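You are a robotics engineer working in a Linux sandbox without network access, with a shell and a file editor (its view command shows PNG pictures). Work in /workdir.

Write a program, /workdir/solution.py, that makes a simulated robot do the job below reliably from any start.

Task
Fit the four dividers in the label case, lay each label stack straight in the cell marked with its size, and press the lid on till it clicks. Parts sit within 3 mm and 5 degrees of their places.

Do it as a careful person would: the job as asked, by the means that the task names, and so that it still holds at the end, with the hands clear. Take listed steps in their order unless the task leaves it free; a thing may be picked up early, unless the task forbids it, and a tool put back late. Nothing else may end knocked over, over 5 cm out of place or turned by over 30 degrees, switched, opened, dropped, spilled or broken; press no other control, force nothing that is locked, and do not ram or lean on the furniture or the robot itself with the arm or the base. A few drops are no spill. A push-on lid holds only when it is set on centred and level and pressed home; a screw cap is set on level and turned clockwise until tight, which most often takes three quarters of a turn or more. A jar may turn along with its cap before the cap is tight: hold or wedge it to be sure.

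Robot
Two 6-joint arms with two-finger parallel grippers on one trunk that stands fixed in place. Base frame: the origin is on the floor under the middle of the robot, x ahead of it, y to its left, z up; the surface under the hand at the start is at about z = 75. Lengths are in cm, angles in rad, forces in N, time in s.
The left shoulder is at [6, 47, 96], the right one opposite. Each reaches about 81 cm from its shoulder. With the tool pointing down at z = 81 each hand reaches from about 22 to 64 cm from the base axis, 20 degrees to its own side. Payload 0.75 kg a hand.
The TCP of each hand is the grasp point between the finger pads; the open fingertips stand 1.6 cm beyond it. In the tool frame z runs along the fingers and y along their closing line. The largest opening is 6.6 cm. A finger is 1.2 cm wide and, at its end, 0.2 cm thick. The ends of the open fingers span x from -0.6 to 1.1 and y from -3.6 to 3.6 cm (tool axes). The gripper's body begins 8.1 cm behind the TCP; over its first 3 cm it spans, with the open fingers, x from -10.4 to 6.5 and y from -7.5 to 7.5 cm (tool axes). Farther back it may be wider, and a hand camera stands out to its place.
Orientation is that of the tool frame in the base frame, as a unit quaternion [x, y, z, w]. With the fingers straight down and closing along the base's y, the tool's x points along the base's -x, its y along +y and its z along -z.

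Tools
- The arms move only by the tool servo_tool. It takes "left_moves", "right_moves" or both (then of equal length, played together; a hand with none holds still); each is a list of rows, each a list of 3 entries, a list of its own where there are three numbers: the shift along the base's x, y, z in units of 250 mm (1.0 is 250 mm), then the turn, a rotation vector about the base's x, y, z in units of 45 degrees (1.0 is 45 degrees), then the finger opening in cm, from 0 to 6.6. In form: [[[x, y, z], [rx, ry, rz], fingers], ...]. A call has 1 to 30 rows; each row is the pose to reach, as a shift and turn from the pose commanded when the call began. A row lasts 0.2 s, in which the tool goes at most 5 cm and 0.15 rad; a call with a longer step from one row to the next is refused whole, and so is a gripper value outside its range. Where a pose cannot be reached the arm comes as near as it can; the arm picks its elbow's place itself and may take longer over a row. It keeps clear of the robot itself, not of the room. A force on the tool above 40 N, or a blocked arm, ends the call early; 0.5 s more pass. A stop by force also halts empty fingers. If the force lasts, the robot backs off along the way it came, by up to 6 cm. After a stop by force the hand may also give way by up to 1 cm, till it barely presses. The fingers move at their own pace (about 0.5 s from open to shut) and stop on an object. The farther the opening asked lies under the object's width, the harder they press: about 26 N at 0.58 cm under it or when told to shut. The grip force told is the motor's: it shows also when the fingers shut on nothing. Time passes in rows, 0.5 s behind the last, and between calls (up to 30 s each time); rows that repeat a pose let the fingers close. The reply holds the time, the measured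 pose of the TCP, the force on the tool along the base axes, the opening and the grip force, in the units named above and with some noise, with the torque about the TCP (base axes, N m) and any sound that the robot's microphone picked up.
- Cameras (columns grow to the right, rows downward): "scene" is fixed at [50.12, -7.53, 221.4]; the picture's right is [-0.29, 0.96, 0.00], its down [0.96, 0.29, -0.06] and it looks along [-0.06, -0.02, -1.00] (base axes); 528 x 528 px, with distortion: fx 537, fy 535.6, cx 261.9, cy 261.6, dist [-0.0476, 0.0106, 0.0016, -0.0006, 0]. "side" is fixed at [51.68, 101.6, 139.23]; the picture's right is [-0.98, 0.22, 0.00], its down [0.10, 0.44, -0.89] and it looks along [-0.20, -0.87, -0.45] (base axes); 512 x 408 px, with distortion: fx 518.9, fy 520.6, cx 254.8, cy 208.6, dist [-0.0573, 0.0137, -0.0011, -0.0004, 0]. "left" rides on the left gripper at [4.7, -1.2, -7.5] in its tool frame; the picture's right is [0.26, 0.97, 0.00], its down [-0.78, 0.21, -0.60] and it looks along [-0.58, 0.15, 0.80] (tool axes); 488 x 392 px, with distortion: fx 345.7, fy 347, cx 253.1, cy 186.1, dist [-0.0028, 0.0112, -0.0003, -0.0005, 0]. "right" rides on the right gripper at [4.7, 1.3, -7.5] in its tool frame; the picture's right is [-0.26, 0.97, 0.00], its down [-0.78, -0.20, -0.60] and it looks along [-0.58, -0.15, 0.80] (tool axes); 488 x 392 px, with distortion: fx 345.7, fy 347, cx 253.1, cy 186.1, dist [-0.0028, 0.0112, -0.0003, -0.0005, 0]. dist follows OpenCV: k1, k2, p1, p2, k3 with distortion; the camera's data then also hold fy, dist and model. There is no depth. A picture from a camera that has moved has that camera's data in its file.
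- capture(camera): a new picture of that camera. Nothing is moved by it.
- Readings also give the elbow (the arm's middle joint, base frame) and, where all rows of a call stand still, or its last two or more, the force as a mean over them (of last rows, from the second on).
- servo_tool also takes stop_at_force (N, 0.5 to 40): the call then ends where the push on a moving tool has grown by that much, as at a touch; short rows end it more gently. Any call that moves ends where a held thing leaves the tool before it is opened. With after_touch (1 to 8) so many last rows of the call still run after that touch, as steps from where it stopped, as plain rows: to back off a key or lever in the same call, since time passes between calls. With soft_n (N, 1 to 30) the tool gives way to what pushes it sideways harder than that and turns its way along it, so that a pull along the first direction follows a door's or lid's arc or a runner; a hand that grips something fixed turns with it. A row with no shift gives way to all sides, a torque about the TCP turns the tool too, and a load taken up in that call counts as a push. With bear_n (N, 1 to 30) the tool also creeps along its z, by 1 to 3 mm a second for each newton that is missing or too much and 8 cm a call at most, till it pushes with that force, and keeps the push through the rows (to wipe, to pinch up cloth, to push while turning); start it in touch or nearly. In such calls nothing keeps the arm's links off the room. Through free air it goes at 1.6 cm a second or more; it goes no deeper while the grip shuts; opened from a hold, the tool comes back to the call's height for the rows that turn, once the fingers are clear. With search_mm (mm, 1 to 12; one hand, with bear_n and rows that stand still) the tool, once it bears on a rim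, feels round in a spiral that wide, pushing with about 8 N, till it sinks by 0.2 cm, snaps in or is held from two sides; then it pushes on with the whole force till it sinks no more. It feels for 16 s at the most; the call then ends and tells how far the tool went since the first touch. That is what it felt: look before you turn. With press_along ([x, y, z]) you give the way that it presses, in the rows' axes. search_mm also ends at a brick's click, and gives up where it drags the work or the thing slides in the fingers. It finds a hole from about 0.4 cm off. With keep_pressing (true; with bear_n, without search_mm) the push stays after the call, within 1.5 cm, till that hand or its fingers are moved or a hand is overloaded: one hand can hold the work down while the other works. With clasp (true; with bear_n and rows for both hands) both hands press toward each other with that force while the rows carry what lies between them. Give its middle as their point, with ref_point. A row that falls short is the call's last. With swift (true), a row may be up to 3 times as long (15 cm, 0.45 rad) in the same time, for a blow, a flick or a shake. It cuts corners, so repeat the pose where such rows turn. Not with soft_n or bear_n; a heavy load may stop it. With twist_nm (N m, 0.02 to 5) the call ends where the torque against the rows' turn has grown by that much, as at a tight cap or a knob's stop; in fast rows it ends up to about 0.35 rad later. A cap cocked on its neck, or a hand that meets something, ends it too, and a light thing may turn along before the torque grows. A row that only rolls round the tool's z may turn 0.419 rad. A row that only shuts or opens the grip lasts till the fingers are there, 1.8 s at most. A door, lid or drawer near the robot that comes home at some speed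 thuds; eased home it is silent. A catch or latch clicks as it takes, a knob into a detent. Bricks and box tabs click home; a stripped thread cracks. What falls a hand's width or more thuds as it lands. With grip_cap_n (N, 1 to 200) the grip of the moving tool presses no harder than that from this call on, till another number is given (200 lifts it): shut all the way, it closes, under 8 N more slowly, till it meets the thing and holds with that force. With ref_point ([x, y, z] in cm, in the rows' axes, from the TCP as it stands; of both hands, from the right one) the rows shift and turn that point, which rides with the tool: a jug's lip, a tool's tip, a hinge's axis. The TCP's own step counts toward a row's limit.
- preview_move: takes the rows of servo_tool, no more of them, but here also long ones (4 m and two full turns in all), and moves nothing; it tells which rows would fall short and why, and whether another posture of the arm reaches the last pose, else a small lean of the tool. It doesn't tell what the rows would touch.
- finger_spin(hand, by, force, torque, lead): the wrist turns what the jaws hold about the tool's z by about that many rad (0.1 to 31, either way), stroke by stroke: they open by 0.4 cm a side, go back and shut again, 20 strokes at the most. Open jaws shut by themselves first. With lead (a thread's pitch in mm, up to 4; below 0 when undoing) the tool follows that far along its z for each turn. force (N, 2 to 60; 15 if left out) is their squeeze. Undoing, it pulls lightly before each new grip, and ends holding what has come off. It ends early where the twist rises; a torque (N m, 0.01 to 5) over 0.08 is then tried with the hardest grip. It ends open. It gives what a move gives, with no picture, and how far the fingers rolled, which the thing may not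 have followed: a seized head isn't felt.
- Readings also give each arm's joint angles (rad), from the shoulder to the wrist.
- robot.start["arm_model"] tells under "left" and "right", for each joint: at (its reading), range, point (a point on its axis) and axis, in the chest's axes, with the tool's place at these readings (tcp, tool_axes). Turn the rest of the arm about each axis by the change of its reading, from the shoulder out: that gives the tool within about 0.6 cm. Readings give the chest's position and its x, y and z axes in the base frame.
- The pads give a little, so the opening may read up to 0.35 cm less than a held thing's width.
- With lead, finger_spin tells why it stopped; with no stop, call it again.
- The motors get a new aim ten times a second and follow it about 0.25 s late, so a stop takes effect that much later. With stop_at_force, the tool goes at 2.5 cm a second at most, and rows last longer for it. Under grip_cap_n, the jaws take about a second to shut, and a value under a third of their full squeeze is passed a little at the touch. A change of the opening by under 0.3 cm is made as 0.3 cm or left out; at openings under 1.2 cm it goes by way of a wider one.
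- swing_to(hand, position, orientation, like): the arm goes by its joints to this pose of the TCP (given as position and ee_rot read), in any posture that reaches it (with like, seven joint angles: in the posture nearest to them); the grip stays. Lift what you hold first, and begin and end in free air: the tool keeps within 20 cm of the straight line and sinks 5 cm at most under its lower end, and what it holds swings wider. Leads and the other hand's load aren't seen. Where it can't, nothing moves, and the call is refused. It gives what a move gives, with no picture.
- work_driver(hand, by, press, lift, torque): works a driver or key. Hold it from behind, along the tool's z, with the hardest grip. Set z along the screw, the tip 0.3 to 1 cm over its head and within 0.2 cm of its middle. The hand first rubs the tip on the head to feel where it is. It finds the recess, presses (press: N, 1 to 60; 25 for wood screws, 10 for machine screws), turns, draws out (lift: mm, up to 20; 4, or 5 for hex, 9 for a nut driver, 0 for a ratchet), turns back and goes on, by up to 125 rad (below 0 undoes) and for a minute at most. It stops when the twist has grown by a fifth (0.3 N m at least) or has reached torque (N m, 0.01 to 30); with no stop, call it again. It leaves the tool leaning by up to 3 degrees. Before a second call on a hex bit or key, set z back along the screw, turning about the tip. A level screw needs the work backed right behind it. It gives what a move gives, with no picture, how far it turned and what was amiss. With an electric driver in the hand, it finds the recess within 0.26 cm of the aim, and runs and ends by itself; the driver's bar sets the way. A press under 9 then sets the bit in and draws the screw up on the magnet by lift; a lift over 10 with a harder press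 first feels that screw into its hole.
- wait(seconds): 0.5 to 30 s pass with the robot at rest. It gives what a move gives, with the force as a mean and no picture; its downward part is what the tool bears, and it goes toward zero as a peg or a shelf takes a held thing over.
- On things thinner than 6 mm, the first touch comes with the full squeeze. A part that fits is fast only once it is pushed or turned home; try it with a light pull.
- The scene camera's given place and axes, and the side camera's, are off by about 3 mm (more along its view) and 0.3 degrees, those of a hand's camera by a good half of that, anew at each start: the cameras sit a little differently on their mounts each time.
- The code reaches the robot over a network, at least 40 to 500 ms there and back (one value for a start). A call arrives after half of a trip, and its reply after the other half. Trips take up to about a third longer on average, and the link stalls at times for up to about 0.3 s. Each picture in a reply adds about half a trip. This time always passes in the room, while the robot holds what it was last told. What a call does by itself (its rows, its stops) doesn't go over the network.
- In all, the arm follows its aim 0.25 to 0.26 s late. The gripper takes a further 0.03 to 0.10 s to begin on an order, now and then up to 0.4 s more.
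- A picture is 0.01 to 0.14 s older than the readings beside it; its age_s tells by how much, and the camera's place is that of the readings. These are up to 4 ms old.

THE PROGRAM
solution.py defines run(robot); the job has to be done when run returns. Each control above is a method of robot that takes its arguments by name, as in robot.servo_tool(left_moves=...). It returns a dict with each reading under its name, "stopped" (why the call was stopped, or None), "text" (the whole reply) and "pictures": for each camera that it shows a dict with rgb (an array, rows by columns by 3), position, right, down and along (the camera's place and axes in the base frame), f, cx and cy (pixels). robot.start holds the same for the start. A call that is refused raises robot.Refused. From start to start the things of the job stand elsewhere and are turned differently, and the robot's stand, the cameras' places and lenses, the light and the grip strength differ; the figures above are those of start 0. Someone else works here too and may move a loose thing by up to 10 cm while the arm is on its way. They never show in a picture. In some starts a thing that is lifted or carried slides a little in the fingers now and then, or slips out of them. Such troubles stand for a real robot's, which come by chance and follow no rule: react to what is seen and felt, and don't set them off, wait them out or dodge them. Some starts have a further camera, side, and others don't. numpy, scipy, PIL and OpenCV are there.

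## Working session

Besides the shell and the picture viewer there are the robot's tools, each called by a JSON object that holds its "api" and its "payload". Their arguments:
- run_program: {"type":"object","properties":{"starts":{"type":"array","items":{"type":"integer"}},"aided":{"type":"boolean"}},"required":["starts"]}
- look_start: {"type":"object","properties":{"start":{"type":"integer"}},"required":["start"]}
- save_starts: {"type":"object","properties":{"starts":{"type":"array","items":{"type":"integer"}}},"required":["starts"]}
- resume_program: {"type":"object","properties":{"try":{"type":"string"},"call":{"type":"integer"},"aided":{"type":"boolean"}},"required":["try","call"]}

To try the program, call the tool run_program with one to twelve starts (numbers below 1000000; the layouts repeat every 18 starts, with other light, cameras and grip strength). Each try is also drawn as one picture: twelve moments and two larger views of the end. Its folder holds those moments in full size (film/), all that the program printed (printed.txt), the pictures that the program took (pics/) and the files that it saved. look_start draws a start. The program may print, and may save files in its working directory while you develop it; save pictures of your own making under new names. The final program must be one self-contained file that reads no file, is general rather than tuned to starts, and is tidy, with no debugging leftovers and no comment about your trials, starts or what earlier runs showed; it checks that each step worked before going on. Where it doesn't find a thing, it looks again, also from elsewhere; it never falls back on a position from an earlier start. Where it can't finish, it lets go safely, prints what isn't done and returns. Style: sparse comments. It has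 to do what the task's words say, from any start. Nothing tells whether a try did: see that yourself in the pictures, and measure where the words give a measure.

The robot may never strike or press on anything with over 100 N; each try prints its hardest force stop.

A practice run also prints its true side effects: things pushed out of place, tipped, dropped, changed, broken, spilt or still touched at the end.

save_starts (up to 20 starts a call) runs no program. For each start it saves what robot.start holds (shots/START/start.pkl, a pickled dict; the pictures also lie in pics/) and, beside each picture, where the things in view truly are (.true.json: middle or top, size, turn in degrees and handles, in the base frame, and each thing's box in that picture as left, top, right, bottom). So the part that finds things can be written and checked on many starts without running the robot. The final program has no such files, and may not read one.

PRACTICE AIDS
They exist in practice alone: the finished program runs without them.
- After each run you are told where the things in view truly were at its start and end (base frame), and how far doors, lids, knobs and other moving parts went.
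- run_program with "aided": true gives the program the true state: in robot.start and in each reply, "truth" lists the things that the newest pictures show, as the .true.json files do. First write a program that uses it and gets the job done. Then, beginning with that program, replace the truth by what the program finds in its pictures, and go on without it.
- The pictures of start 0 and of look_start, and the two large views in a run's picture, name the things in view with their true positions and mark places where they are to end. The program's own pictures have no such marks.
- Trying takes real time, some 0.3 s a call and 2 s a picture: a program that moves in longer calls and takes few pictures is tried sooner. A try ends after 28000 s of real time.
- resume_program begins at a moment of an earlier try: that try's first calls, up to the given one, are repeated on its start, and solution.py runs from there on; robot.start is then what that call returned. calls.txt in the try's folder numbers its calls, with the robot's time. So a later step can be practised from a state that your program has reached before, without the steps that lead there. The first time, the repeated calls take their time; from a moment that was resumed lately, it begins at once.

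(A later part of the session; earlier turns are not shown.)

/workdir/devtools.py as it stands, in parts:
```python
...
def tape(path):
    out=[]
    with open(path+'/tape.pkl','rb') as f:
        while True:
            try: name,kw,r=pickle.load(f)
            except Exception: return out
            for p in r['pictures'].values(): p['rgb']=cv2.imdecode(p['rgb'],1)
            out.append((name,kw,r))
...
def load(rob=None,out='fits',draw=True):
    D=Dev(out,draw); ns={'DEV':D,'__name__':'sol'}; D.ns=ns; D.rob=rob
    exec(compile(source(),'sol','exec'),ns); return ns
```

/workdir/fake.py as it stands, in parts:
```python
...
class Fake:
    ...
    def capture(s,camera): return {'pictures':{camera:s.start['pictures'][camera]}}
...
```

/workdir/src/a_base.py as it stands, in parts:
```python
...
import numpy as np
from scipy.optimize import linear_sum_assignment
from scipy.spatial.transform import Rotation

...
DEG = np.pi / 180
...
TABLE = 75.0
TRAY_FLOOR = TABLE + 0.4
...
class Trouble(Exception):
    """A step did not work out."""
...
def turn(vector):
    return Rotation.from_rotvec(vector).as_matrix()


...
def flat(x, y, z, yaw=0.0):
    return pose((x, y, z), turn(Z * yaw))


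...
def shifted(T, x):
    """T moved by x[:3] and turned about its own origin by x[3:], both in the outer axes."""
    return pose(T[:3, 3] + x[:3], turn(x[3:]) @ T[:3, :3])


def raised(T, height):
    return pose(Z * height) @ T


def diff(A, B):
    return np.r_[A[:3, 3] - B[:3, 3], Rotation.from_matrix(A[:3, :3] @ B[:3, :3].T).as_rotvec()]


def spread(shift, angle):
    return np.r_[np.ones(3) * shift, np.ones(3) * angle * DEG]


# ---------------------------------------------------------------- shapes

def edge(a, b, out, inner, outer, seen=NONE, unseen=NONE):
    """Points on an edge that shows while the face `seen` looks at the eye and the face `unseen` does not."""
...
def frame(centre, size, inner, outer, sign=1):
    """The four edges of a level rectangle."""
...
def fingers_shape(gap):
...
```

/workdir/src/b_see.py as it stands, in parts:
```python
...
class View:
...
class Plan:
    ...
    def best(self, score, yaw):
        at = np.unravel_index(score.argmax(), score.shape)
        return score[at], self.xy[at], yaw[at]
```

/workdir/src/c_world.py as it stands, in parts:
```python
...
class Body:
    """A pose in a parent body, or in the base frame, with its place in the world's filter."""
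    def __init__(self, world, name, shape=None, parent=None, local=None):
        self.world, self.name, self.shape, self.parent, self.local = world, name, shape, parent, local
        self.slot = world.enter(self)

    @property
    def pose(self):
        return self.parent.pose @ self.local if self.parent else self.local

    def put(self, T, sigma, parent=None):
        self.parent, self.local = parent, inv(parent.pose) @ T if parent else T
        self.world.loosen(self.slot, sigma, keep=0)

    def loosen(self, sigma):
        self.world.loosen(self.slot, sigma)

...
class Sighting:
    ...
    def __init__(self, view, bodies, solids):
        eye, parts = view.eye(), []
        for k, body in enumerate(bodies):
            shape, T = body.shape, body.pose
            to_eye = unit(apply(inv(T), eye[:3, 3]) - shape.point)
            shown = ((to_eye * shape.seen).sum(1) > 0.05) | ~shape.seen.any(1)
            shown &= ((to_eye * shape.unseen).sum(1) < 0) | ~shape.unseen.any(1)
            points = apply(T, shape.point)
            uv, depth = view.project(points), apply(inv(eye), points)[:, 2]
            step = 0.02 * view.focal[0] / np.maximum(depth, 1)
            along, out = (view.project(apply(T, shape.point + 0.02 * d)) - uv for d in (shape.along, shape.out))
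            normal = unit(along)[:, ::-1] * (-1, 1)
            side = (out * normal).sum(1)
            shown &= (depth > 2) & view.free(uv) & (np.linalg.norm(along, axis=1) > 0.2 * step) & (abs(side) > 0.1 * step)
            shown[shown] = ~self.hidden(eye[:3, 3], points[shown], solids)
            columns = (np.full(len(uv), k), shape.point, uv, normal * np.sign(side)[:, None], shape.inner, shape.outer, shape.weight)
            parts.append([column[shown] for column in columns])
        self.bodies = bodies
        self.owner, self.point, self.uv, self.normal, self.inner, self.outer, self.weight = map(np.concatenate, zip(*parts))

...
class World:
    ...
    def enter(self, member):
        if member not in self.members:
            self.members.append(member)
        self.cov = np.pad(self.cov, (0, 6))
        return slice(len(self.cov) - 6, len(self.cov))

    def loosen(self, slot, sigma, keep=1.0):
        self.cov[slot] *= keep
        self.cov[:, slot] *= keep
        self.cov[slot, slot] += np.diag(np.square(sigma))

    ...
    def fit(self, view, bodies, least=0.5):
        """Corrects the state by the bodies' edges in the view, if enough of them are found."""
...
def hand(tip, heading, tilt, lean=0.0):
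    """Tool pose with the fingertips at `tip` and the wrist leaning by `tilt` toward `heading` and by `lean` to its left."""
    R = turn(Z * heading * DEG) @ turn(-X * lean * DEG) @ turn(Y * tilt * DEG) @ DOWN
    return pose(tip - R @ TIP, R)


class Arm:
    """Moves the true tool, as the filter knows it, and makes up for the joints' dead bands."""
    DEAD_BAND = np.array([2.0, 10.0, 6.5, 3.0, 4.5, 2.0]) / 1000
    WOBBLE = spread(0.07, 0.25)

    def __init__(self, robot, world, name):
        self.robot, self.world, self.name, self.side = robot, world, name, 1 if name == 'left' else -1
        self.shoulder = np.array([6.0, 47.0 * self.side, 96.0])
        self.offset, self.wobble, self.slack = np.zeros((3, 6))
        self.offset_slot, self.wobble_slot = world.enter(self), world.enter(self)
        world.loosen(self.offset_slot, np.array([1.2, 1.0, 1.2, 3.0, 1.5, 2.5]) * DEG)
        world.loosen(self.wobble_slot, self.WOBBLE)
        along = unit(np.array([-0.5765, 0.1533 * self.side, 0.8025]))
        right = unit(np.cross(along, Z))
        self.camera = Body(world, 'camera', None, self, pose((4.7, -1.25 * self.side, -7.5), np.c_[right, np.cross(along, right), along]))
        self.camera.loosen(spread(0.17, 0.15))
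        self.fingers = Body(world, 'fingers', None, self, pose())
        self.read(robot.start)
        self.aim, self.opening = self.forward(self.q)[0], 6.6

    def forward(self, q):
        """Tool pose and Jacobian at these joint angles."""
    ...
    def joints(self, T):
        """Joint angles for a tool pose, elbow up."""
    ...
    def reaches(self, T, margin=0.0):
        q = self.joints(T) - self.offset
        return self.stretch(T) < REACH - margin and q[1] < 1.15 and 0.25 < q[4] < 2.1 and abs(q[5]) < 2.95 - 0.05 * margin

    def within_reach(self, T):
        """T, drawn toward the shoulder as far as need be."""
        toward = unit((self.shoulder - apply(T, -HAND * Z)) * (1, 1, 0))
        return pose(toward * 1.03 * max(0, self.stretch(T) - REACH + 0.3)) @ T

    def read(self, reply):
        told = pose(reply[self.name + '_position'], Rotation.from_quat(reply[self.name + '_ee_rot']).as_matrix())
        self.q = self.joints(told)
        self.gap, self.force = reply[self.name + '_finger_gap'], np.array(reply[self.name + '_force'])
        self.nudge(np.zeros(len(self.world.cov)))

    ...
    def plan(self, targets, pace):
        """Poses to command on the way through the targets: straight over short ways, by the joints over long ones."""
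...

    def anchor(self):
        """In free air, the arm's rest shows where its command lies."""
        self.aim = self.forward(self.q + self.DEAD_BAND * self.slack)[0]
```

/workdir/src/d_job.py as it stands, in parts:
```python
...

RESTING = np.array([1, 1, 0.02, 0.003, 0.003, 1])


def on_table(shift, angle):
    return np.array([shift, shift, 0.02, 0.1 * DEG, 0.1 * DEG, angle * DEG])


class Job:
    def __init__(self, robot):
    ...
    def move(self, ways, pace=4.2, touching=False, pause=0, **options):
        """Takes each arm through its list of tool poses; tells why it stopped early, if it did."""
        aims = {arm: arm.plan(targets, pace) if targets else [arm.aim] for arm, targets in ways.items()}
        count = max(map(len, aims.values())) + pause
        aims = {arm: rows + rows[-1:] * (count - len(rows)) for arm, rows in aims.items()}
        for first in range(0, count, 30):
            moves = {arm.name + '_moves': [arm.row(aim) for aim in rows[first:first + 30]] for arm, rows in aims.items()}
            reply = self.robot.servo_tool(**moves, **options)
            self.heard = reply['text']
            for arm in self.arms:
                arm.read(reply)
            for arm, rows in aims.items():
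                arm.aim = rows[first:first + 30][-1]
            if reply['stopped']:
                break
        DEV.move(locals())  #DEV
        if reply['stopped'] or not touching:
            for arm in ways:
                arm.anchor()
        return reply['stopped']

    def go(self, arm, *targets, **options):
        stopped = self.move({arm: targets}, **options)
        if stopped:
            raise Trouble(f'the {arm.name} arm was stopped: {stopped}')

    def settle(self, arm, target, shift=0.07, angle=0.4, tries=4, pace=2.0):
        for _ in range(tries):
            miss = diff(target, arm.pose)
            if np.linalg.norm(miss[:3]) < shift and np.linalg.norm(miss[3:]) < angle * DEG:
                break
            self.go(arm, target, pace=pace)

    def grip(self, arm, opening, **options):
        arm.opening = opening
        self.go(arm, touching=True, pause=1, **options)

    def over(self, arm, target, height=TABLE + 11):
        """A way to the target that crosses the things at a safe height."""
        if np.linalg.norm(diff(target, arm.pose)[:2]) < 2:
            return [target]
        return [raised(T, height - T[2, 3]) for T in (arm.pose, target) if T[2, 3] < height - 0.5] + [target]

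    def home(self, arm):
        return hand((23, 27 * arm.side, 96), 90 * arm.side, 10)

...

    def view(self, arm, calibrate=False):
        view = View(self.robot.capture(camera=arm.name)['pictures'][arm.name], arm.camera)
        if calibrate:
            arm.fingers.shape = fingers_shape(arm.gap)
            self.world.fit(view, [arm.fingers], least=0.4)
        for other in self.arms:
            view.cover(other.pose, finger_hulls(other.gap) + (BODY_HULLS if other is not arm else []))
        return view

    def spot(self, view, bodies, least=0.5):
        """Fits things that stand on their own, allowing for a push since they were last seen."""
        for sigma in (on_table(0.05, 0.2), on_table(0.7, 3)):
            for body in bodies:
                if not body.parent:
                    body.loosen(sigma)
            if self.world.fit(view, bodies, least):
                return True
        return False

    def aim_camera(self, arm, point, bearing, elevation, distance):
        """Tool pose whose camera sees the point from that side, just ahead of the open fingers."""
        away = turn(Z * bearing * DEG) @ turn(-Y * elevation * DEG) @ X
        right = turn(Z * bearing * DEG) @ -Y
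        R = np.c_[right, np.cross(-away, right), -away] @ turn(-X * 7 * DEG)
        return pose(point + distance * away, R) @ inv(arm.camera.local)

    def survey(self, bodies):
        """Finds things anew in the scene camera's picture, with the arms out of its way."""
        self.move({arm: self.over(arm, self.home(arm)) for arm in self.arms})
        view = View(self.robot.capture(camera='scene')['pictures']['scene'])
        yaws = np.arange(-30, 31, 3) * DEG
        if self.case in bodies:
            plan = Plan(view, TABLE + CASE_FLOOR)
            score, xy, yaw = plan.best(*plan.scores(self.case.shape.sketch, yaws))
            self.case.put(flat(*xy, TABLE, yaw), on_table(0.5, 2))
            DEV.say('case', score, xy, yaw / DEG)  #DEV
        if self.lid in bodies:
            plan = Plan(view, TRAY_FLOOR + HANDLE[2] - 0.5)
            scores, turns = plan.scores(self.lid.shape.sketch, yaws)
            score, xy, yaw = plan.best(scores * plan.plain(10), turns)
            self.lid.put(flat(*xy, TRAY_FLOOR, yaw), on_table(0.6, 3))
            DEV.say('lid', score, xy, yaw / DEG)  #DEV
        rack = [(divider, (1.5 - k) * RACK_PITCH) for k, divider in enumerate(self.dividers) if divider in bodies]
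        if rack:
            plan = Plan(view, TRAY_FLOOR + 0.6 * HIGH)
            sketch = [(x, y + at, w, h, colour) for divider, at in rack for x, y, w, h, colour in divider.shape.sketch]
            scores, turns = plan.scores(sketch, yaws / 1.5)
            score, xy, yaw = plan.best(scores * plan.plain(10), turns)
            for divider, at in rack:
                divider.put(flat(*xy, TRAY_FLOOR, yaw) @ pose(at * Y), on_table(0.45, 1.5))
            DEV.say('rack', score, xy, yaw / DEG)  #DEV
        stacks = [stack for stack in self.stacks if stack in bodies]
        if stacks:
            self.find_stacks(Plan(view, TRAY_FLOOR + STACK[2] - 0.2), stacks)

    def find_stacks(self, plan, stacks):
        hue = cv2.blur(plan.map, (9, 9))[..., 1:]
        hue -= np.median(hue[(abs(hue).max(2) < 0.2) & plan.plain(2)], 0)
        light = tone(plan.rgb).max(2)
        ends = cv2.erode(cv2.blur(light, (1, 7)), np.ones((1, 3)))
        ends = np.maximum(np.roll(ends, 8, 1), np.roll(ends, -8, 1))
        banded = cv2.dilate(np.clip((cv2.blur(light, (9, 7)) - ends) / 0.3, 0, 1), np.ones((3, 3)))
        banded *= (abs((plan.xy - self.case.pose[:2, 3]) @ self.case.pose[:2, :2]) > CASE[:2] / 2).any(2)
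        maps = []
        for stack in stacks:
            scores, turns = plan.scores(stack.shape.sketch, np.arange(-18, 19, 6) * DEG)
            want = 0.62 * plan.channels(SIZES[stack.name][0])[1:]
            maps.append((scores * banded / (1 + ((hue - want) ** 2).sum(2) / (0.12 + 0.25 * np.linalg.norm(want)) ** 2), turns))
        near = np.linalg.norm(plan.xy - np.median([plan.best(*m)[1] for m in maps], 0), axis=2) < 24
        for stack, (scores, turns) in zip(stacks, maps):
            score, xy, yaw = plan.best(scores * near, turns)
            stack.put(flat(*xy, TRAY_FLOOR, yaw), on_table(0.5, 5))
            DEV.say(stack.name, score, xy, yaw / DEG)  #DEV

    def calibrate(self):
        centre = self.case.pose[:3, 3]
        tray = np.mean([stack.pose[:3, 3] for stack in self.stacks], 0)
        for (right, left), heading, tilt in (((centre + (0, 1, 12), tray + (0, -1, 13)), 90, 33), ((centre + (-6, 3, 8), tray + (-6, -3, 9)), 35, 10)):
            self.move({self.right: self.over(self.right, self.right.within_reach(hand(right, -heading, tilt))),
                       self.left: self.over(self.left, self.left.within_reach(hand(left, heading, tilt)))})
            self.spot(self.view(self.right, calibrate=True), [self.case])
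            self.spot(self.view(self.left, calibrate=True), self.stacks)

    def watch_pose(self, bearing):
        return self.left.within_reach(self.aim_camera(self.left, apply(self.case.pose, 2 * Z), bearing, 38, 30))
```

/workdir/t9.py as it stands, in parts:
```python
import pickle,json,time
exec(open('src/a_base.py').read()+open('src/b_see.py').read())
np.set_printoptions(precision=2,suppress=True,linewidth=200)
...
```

View /workdir/viz/a.png

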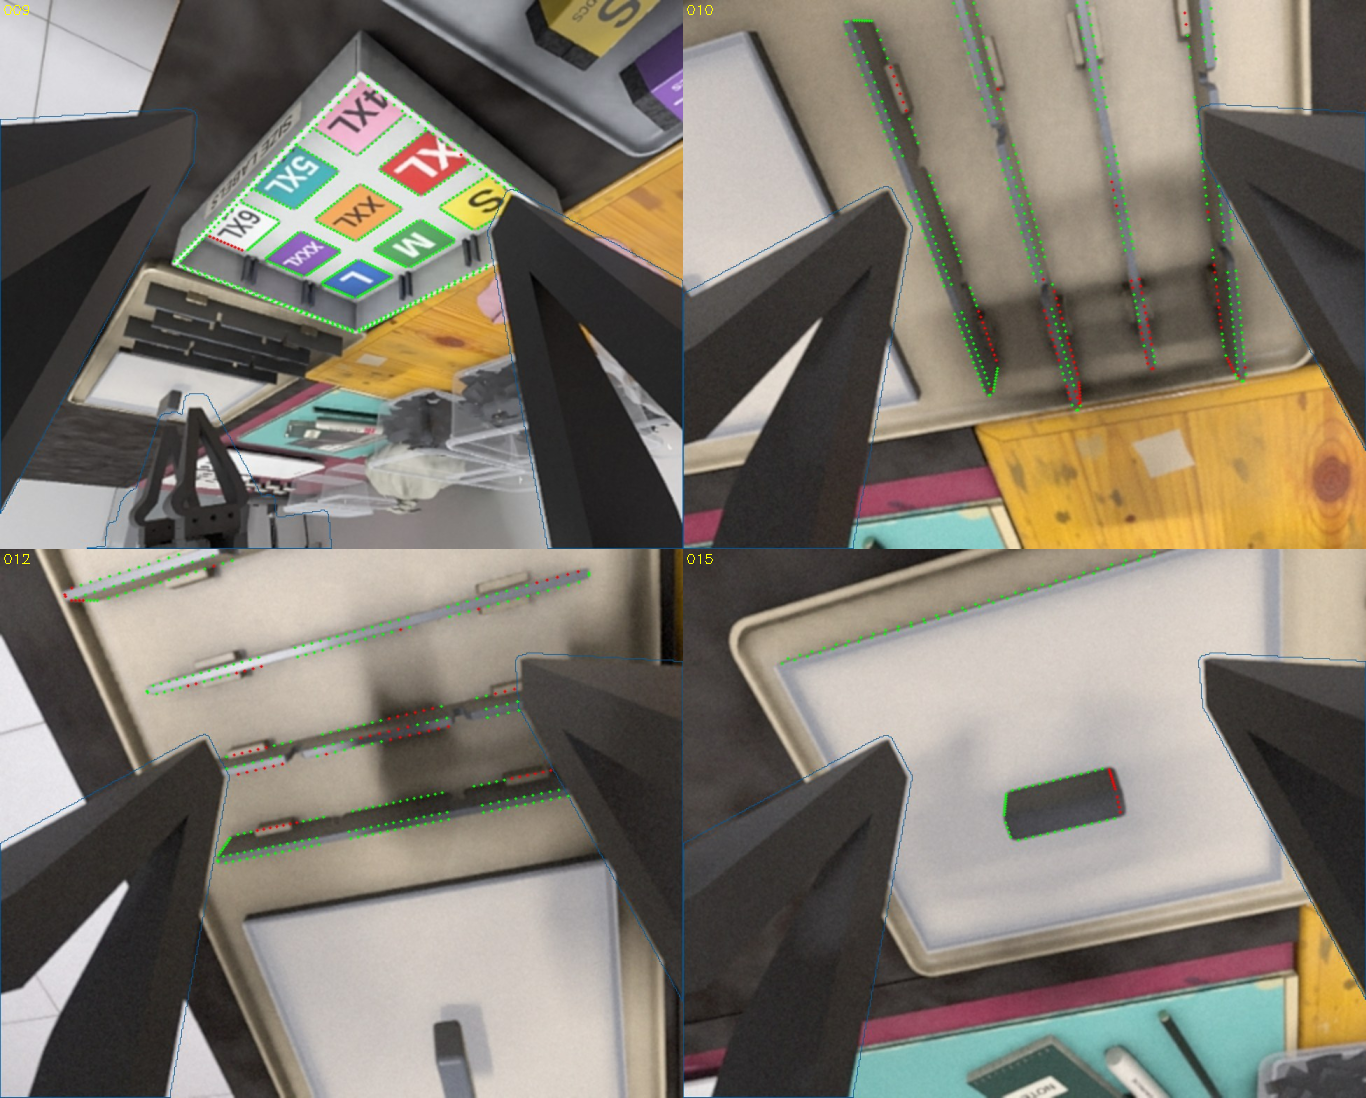

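```bash
cd /workdir && python3 - <<'EOF'
import re
p='src/c_world.py'; s=open(p).read()
s=s.replace("DEAD_BAND = np.array([2.0, 10.0, 6.5, 3.0, 4.5, 2.0]) / 1000","DEAD_BAND = np.array([3.0, 14.0, 6.5, 2.0, 3.0, 2.0]) / 1000")
s=s.replace('''    def anchor(self):
        """In free air, the arm's rest shows where its command lies."""
        self.aim = self.forward(self.q + self.DEAD_BAND * self.slack)[0]
''','''    def anchor(self, gain):
        """In free air, the arm's rest shows where its command lies."""
        self.aim = shifted(self.aim, gain * diff(self.forward(self.q + self.DEAD_BAND * self.slack)[0], self.aim))
''')
s=s.replace("(to_eye * shape.seen).sum(1) > 0.05","(to_eye * shape.seen).sum(1) > 0.02").replace("(to_eye * shape.unseen).sum(1) < 0)","(to_eye * shape.unseen).sum(1) < 0.02)")
s=s.replace('''        self.world, self.name, self.shape, self.parent, self.local = world, name, shape, parent, local
        self.slot = world.enter(self)
''','''        self.world, self.name, self.shape, self.parent, self.local = world, name, shape, parent, local
        self.slot, self.play = world.enter(self), on_table(0.7, 3)
''')
open(p,'w').write(s)
p='src/a_base.py'; s=open(p).read()
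s=s.replace("from scipy.optimize import linear_sum_assignment\n","")
s=s.replace('''    return np.r_[np.ones(3) * shift, np.ones(3) * angle * DEG]
''','''    return np.r_[np.ones(3) * shift, np.ones(3) * angle * DEG]


def on_table(shift, angle):
    return np.array([shift, shift, 0.02, 0.1 * DEG, 0.1 * DEG, angle * DEG])
''')
open(p,'w').write(s)
p='src/d_job.py'; s=open(p).read()
s=s.replace('''RESTING = np.array([1, 1, 0.02, 0.003, 0.003, 1])


def on_table(shift, angle):
    return np.array([shift, shift, 0.02, 0.1 * DEG, 0.1 * DEG, angle * DEG])


''','')
s=s.replace("                arm.anchor()","                arm.anchor(1.0 if reply['stopped'] or count > 3 else 0.6)")
s=s.replace("return hand((23, 27 * arm.side, 96), 90 * arm.side, 10)","return hand((12, 22 * arm.side, 98), 90 * arm.side, 0)")
s=s.replace("self.move({arm: self.over(arm, self.home(arm)) for arm in self.arms})","self.move({arm: self.over(arm, self.home(arm), TABLE + 18) for arm in self.arms})")
a=s.index("    def spot("); b=s.index("    def aim_camera(")
s=s[:a]+'''    def spot(self, view, *bodies, least=0.5):
        """Fits things, allowing for a push or a slide since they were last seen."""
        for share in (0.07, 1):
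            for body in bodies:
                body.loosen(share * body.play)
            if self.world.fit(view, bodies, least):
                return True
        return False

'''+s[b:]
a=s.index("        near = np.linalg.norm(plan.xy"); b=s.index("    def watch_pose(")
s=s[:a]+'''        near = np.linalg.norm(plan.xy - np.median([plan.best(*m)[1] for m in maps], 0), axis=2) < 24
        merit = np.array([scores * near for scores, _ in maps])
        for _ in stacks:
            k = merit.max((1, 2)).argmax()
            score, xy, yaw = plan.best(merit[k], maps[k][1])
            merit[k], merit[:, np.linalg.norm(plan.xy - xy, axis=2) < 3] = -1, -1
            stacks[k].put(flat(*xy, TRAY_FLOOR, yaw), on_table(0.5, 5))
            DEV.say(stacks[k].name, score, xy, yaw / DEG)  #DEV

    def calibrate(self):
        """Learns each arm's errors from its own fingers and from the case, seen from two sides."""
        for near, heading, tilt in (((0, 0, 12), 90, 33), ((-6, 0, 8), 35, 10)):
            for arm, other in (self.arms, self.arms[::-1]):
                centre = self.case.pose[:3, 3]
                self.move({arm: [arm.within_reach(hand(centre + near, heading * arm.side, tilt))],
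                           other: [hand((30, centre[1] + 24 * other.side, 92), 60 * other.side, 10)]})
                self.spot(self.view(arm, calibrate=True), self.case)

'''+s[b:]
open(p,'w').write(s)
EOF
cat > t12.py <<'EOF'
# scene identity test on the recorded tapes and start shots
import sys,glob,json,pickle,devtools,numpy as np
def test(tag,start,pic,truth):
    class R: pass
    rob=R(); rob.start=start; rob.n=0
    ns=devtools.load(rob,'viz/fits'); ns['DEV'].say=lambda *a:None
    j=ns['Job'](rob); j.move=lambda *a,**k:None; rob.capture=lambda camera:{'pictures':{'scene':pic}}
    j.survey([j.case,j.lid]+j.stacks+j.dividers)
    st=[x for x in truth if x['name']=='label stack']; order='S M L XL XXL XXXL 4XL 5XL 6XL'.split()
    if len(st)==9:
        e={b.name:np.linalg.norm(b.pose[:2,3]-st[order.index(b.name)]['centre'][:2]) for b in j.stacks}
    else: e={b.name:min(np.linalg.norm(b.pose[:2,3]-x['centre'][:2]) for x in st) for b in j.stacks}
    print(tag,len(st),' '.join(f'{k}:{v:.1f}' for k,v in e.items()))
for r in sorted(glob.glob('runs/006*')):
    t=devtools.tape(r); s=int(r.split('start')[1])
    pic=[x[2]['pictures']['scene'] for x in t[1:] if 'scene' in x[2]['pictures']][0]
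    test(r,t[0][2],pic,json.load(open(glob.glob(f'shots/{s}/pics/*scene.true.json')[0]))['things'])
for s in range(18):
    st=pickle.load(open(f'shots/{s}/start.pkl','rb'))
    test(s,st,st['pictures']['scene'],json.load(open(glob.glob(f'shots/{s}/pics/*scene.true.json')[0]))['things'])
EOF
export OMP_NUM_THREADS=1; time python3 t12.py
```

```text
runs/006_start11 9 L:0.5 M:0.9 S:0.5 XXXL:0.4 XXL:0.8 XL:0.5 6XL:0.5 5XL:0.4 4XL:0.7
runs/006_start15 9 L:0.7 M:13.8 S:0.6 XXXL:0.5 XXL:1.5 XL:0.4 6XL:0.7 5XL:0.5 4XL:7.0
runs/006_start3 9 L:0.7 M:0.7 S:0.7 XXXL:0.9 XXL:1.1 XL:0.7 6XL:0.8 5XL:0.5 4XL:0.7
runs/006_start4 9 L:0.6 M:1.0 S:0.5 XXXL:0.7 XXL:0.9 XL:0.9 6XL:0.4 5XL:0.8 4XL:0.6
0 9 L:0.4 M:1.0 S:0.5 XXXL:0.6 XXL:0.9 XL:0.8 6XL:0.5 5XL:0.6 4XL:0.8
1 9 L:1.0 M:1.4 S:0.8 XXXL:1.3 XXL:1.1 XL:1.1 6XL:23.3 5XL:0.8 4XL:1.1
2 9 L:0.2 M:0.2 S:0.5 XXXL:0.3 XXL:0.1 XL:0.2 6XL:0.6 5XL:0.3 4XL:0.4
3 9 L:0.7 M:0.7 S:0.7 XXXL:0.9 XXL:1.7 XL:0.6 6XL:0.8 5XL:0.5 4XL:0.5
4 9 L:0.5 M:0.7 S:0.5 XXXL:0.7 XXL:1.2 XL:0.9 6XL:0.6 5XL:0.8 4XL:0.5
5 9 L:0.6 M:0.5 S:0.3 XXXL:0.5 XXL:0.8 XL:0.6 6XL:0.2 5XL:0.5 4XL:0.4
6 9 L:0.3 M:0.6 S:0.4 XXXL:0.5 XXL:0.6 XL:0.7 6XL:0.2 5XL:0.4 4XL:0.6
7 9 L:0.6 M:0.7 S:0.5 XXXL:0.6 XXL:0.9 XL:0.6 6XL:0.3 5XL:0.6 4XL:0.7
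8 9 L:0.7 M:1.1 S:0.7 XXXL:0.8 XXL:1.6 XL:1.1 6XL:0.6 5XL:0.9 4XL:0.8
9 9 L:1.0 M:1.2 S:0.9 XXXL:0.9 XXL:0.9 XL:1.2 6XL:0.9 5XL:1.1 4XL:1.8
10 9 L:0.7 M:0.6 S:0.6 XXXL:0.5 XXL:0.4 XL:0.4 6XL:0.5 5XL:0.7 4XL:0.7
11 9 L:0.4 M:1.2 S:1.3 XXXL:0.7 XXL:0.8 XL:0.5 6XL:0.5 5XL:0.5 4XL:1.5
12 9 L:1.0 M:0.7 S:0.9 XXXL:0.8 XXL:0.8 XL:0.5 6XL:1.1 5XL:1.0 4XL:0.9
13 9 L:0.5 M:0.6 S:0.5 XXXL:0.8 XXL:0.7 XL:0.6 6XL:0.7 5XL:0.4 4XL:0.5
14 9 L:0.7 M:0.8 S:0.9 XXXL:0.6 XXL:1.0 XL:0.6 6XL:0.1 5XL:0.3 4XL:1.1
15 9 L:0.7 M:0.5 S:0.6 XXXL:0.5 XXL:0.3 XL:0.4 6XL:0.7 5XL:0.8 4XL:0.9
16 9 L:0.3 M:0.4 S:0.2 XXXL:0.1 XXL:1.0 XL:0.4 6XL:0.2 5XL:0.3 4XL:0.6
17 9 L:1.0 M:0.7 S:0.9 XXXL:0.8 XXL:0.9 XL:0.7 6XL:1.0 5XL:0.8 4XL:1.2
real	1m1.941s
user	1m1.382s
sys	0m0.467s
```

```bash
cd /workdir && python3 - <<'EOF'
p='src/d_job.py'; s=open(p).read()
a=s.index("    def view(self"); b=s.index("        for other in self.arms:\n            view.cover")
s=s[:a]+'''    def view(self, arm):
        view = View(self.robot.capture(camera=arm.name)['pictures'][arm.name], arm.camera)
        if arm.gap > 6 and arm.fingers_seen < 3:
            arm.fingers.shape = fingers_shape(arm.gap)
            arm.fingers_seen += self.world.fit(view, [arm.fingers], least=0.55)
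'''+s[b:]
a=s.index("    def calibrate(self)"); b=s.index("    def watch_pose(")
s=s[:a]+'''    def calibrate(self):
        """Learns the arms' errors from the case, seen from two sides."""
        for near, heading, tilt, bearing in (((0, -1, 12), -90, 33, 125), ((-6, -2, 8), -35, 10, 90)):
            above = self.right.within_reach(hand(self.case.pose[:3, 3] + near, heading, tilt))
            self.move({self.right: [above], self.left: [self.watch_pose(bearing)]})
            for arm in (self.right, self.left):
                self.spot(self.view(arm), self.case)

'''+s[b:]
open(p,'w').write(s)
p='src/c_world.py'; s=open(p).read()
s=s.replace("        self.fingers = Body(world, 'fingers', None, self, pose())\n","        self.fingers, self.fingers_seen = Body(world, 'fingers', None, self, pose()), 0\n")
open(p,'w').write(s)
EOF
cat > src/e_steps.py <<'EOF'

    # ---- taking and letting go

    def take(self, arm, thing, grasp, opening, company):
        """Grips the thing with the tool at `grasp` in its frame."""
        arm.opening = 6.6
        self.go(arm, *self.over(arm, arm.within_reach(raised(thing.pose @ grasp, 6))))
        if not self.spot(self.view(arm), *company):
            raise Trouble(f'the {thing.name} is not in sight')
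        arm.opening = opening
        self.go(arm, raised(thing.pose @ grasp, 2.2), pace=1.5)
        self.spot(self.view(arm), thing)
        self.settle(arm, raised(thing.pose @ grasp, 2.2), 0.15, 1.0)
        self.go(arm, thing.pose @ grasp, pace=1.0)
        self.settle(arm, thing.pose @ grasp, 0.1, 0.7)
        self.grip(arm, 0)
        closing = abs(grasp[:3, 1]).round()
        slide = diff(inv(thing.pose) @ arm.pose, grasp) * np.r_[1 - closing, closing]
        thing.play = np.r_[0.6 * (1 - closing) + 0.04, (5 * closing + 0.7) * DEG]
        thing.put(arm.pose @ inv(shifted(grasp, slide)), 0.3 * thing.play + spread(0.02, 0.2), arm)
        self.go(arm, raised(arm.pose, 3), pace=1.0)

    def carry_to(self, thing, place):
        """Tool pose that brings the held thing to this place in the case's frame."""
        return self.case.pose @ place @ inv(thing.local)

    def look_both(self, thing):
        for arm in (self.left, self.right):
            view = self.view(arm)
            self.spot(view, self.case)
            self.spot(view, thing)
            DEV.say('  rel', diff(inv(self.case.pose) @ thing.pose, pose()) / spread(1, 1))  #DEV

    def release(self, arm, thing, opening):
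        thing.put(thing.pose, spread(0.1, 0.5), self.case)
        self.grip(arm, opening)
        self.go(arm, raised(arm.pose, 3), pace=1.0)

    # ---- dividers

    def plan_divider(self, divider, seat):
        options = []
        for heading, flip, tilt in itertools.product((0, 180), (0, np.pi), range(-20, 31, 5)):
            grasp, place = hand(0.5 * Z, heading, tilt), seat @ flat(0, 0, 0, flip)
            pick, put = divider.pose @ grasp, self.case.pose @ place @ grasp
            if put[1, 0] > -0.5 and all(self.right.reaches(raised(T, h), 1) for T in (pick, put) for h in (0, 5)):
                options.append((abs(tilt - 20) + 2 * abs(self.right.joints(pick) - self.right.joints(put))[5], grasp, place))
        if not options:
            raise Trouble(f'the {divider.name} or its place is out of reach')
        return min(options, key=lambda option: option[0])[1:]

    def fit_divider(self, divider, seat):
        arm, length = self.right, divider.shape.boxes[0][1][0]
        grasp, seat = self.plan_divider(divider, seat)
        self.take(arm, divider, grasp, 2.0, [d for d in self.dividers if not d.parent])
        side = np.sign(grasp[0, 0])

        def at(gap, height, pitch=0.0):
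            corner = side * length / 2 * X
            return self.carry_to(divider, seat @ pose(corner - side * gap * X + height * Z, turn(Y * side * pitch)) @ pose(-corner))

        rim, pitch = CASE[2] - CASE_FLOOR, 0.9 / length
        self.move({arm: self.over(arm, at(0, rim + 3)), self.left: [self.watch_pose(125 if length == LONG else 90)]})
        self.look_both(divider)
        self.go(arm, at(0.25, rim + 0.5, pitch), pace=1.0)
        self.look_both(divider)
        self.settle(arm, at(0.25, rim + 0.5, pitch), 0.1, 0.5)
        self.go(arm, at(0.25, rim - 0.45, pitch), pace=0.6)
        self.look_both(divider)
        self.settle(arm, at(0.25, rim - 0.45, pitch), 0.1, 0.5, 2)
        self.go(arm, at(-0.15, rim - 0.45, pitch), pace=0.3, touching=True)
        self.look_both(divider)
        self.go(arm, at(-0.1, rim - 0.5), pace=0.3, touching=True)
        self.look_both(divider)
        for depth in (1.2, 0.3, -0.3, -0.8):
            self.go(arm, at(0, depth), pace=0.5, touching=True)
            DEV.say('  rel', diff(inv(self.case.pose) @ divider.pose, pose()) / spread(1, 1), self.heard[-200:] if 'click' in self.heard else '')  #DEV
        self.look_both(divider)
        self.go(arm, at(0, 0), touching=True)
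        self.release(arm, divider, 1.3)
        divider.play = spread(0.2, 1)
        self.look_both(divider)

    def fit_dividers(self):
        longs = [flat(s * PITCH[0] / 2, 0, CASE_FLOOR, np.pi / 2) for s in (1, -1)]
        shorts = [flat(0, s * PITCH[1] / 2, CASE_FLOOR) for s in (1, -1)]
        for divider, seat in zip(self.dividers[::2] + self.dividers[1::2], longs + shorts):
            DEV.say('==', divider.name)  #DEV
            self.fit_divider(divider, seat)
EOF
cat > exp.py <<'EOF'
def main(ns,robot):
    globals().update(ns)
    j=Job(robot); L,R=j.arms
    j.survey([j.case,j.lid]+j.stacks+j.dividers)
    j.calibrate()
    for a in j.arms: DEV.say(a.name,a.offset/DEG,a.camera.local[:3,3])
    j.fit_dividers()
EOF
export OMP_NUM_THREADS=1; python3 - <<'EOF'
import sys; sys.argv=['','0','exp.py']
import fake,devtools
for st in (0,4,9,15,16):
    rob=fake.Fake(st); ns=devtools.load(rob,'viz/fits'); ns['DEV'].quiet=True; ns['DEV'].say=lambda *a:None
    ns['Job'].spot=lambda *a,**k:True; ns['World'].fit=lambda *a,**k:True
    e={}; exec(open('exp.py').read(),e); e['main'](ns,rob); print(st,rob.r['time'],rob.n,rob.lo['right'],rob.hi['right'])
EOF
```

```text
0 184.5000000000002 131 [ 0.19 -0.34  1.24 -0.53  0.3  -2.48] [1.34 0.87 2.17 0.64 1.48 2.91]
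4 176.1000000000002 129 [ 0.24 -0.34  0.88 -0.37  0.35 -2.7 ] [1.34 1.01 2.12 0.6  1.71 2.91]
9 167.10000000000016 127 [-0.06 -0.34  0.9  -0.02  0.74 -0.02] [1.34 0.99 2.12 0.68 1.67 2.91]
15 176.40000000000023 128 [ 0.67 -0.34  0.78 -0.73  0.39 -1.96] [1.34 0.9  2.25 0.61 1.66 2.91]
16 193.50000000000023 131 [ 0.25 -0.34  0.84 -0.52  0.4  -2.78] [1.34 1.07 2.12 0.59 1.68 2.91]
```

{"api": "run_program", "payload": {"starts": [0,3]}}

```text
start 0: the program ran to its end; ended at 223 s after 181 calls; force stops 0; side effects: none; picture: runs/008_start0/film.png
truly, at the start (base frame, cm): label case middle [46.7, -11.6, 76.5], turned -89.0 degrees; long divider middle [42.6, -27.8, 76.4], turned 2.0 degrees; short divider middle [42.7, -31.3, 76.4], turned 2.0 degrees; long divider middle [42.8, -34.8, 76.4], turned 2.0 degrees; short divider middle [42.9, -38.3, 76.4], turned 2.0 degrees; label stack middle [43.8, 6.3, 76.5], turned -86.0 degrees; label stack middle [37.7, 22.6, 76.5], turned -93.0 degrees; label stack middle [49.9, 14.7, 76.5], turned -92.0 degrees; label stack middle [37.7, 6.4, 76.5], turned -96.0 degrees; label stack middle [49.9, 22.8, 76.5], turned -83.0 degrees; label stack middle [49.9, 6.3, 76.5], turned -94.0 degrees; label stack middle [43.8, 22.6, 76.5], turned -83.0 degrees; label stack middle [37.7, 14.3, 76.5], turned -85.0 degrees; label stack middle [43.8, 14.5, 76.5], turned -90.0 degrees; case lid middle [43.4, -51.9, 77.0], turned -88.0 degrees; label stack tray middle [43.8, 14.5, 75.6], turned -90.0 degrees
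truly, at the end (base frame, cm): label case middle [48.6, -10.2, 76.5], turned -85.0 degrees; long divider middle [51.2, -9.9, 76.4], turned -85.0 degrees; short divider middle [48.3, -7.1, 76.4], turned 5.0 degrees; long divider middle [46.1, -10.4, 76.4], turned -85.0 degrees; short divider middle [48.9, -13.1, 77.9], turned -176.0 degrees; label stack middle [43.8, 6.3, 76.5], turned -86.0 degrees; label stack middle [37.7, 22.6, 76.5], turned -93.0 degrees; label stack middle [49.9, 14.7, 76.5], turned -92.0 degrees; label stack middle [37.7, 6.4, 76.5], turned -96.0 degrees; label stack middle [49.9, 22.8, 76.5], turned -83.0 degrees; label stack middle [49.9, 6.3, 76.5], turned -94.0 degrees; label stack middle [43.8, 22.6, 76.5], turned -83.0 degrees; label stack middle [37.7, 14.3, 76.5], turned -85.0 degrees; label stack middle [43.8, 14.5, 76.5], turned -90.0 degrees; case lid middle [43.4, -51.9, 77.0], turned -88.0 degrees; pink rag middle [62.0, -9.3, 75.2], its own corners [[58.3, -4.2, 75.0], [57.9, -14.4, 75.1], [61.8, -16.4, 75.4], [68.6, -4.2, 75.4]], 75% lying open

start 3: the program ran to its end; ended at 153 s after 173 calls; force stops 0; side effects: none; picture: runs/008_start3/film.png
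truly, at the start (base frame, cm): label case middle [43.6, -15.9, 76.5], turned -96.0 degrees; long divider middle [43.8, -32.1, 76.4], turned 0.0 degrees; short divider middle [43.8, -35.6, 76.4], turned 0.0 degrees; long divider middle [43.8, -39.1, 76.4], turned 0.0 degrees; short divider middle [43.8, -42.6, 76.4], turned 0.0 degrees; label stack middle [42.9, 1.3, 76.5], turned -83.0 degrees; label stack middle [36.0, 17.3, 76.5], turned -90.0 degrees; label stack middle [48.6, 10.0, 76.5], turned -89.0 degrees; label stack middle [36.8, 1.2, 76.5], turned -94.0 degrees; label stack middle [48.2, 18.1, 76.5], turned -80.0 degrees; label stack middle [49.0, 1.7, 76.5], turned -91.0 degrees; label stack middle [42.1, 17.6, 76.5], turned -81.0 degrees; label stack middle [36.4, 9.1, 76.5], turned -82.0 degrees; label stack middle [42.5, 9.6, 76.5], turned -87.0 degrees; case lid middle [43.8, -56.2, 77.0], turned -90.0 degrees; label stack tray middle [42.5, 9.5, 75.6], turned -87.0 degrees
truly, at the end (base frame, cm): label case middle [43.1, -15.5, 76.5], turned -96.0 degrees; long divider middle [45.7, -15.8, 76.4], turned -96.0 degrees; short divider middle [43.4, -12.5, 76.4], turned -6.0 degrees; long divider middle [40.6, -15.3, 76.4], turned -96.0 degrees; short divider middle [42.8, -18.5, 76.4], turned -6.0 degrees; label stack middle [42.9, 1.3, 76.5], turned -83.0 degrees; label stack middle [36.0, 17.3, 76.5], turned -90.0 degrees; label stack middle [48.6, 10.0, 76.5], turned -89.0 degrees; label stack middle [36.8, 1.2, 76.5], turned -94.0 degrees; label stack middle [48.2, 18.1, 76.5], turned -80.0 degrees; label stack middle [49.0, 1.7, 76.5], turned -91.0 degrees; label stack middle [42.1, 17.6, 76.5], turned -81.0 degrees; label stack middle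 [36.4, 9.1, 76.5], turned -82.0 degrees; label stack middle [42.5, 9.6, 76.5], turned -87.0 degrees; case lid middle [43.8, -56.2, 77.0], turned -90.0 degrees; label stack tray middle [42.5, 9.5, 75.6], turned -87.0 degrees
```

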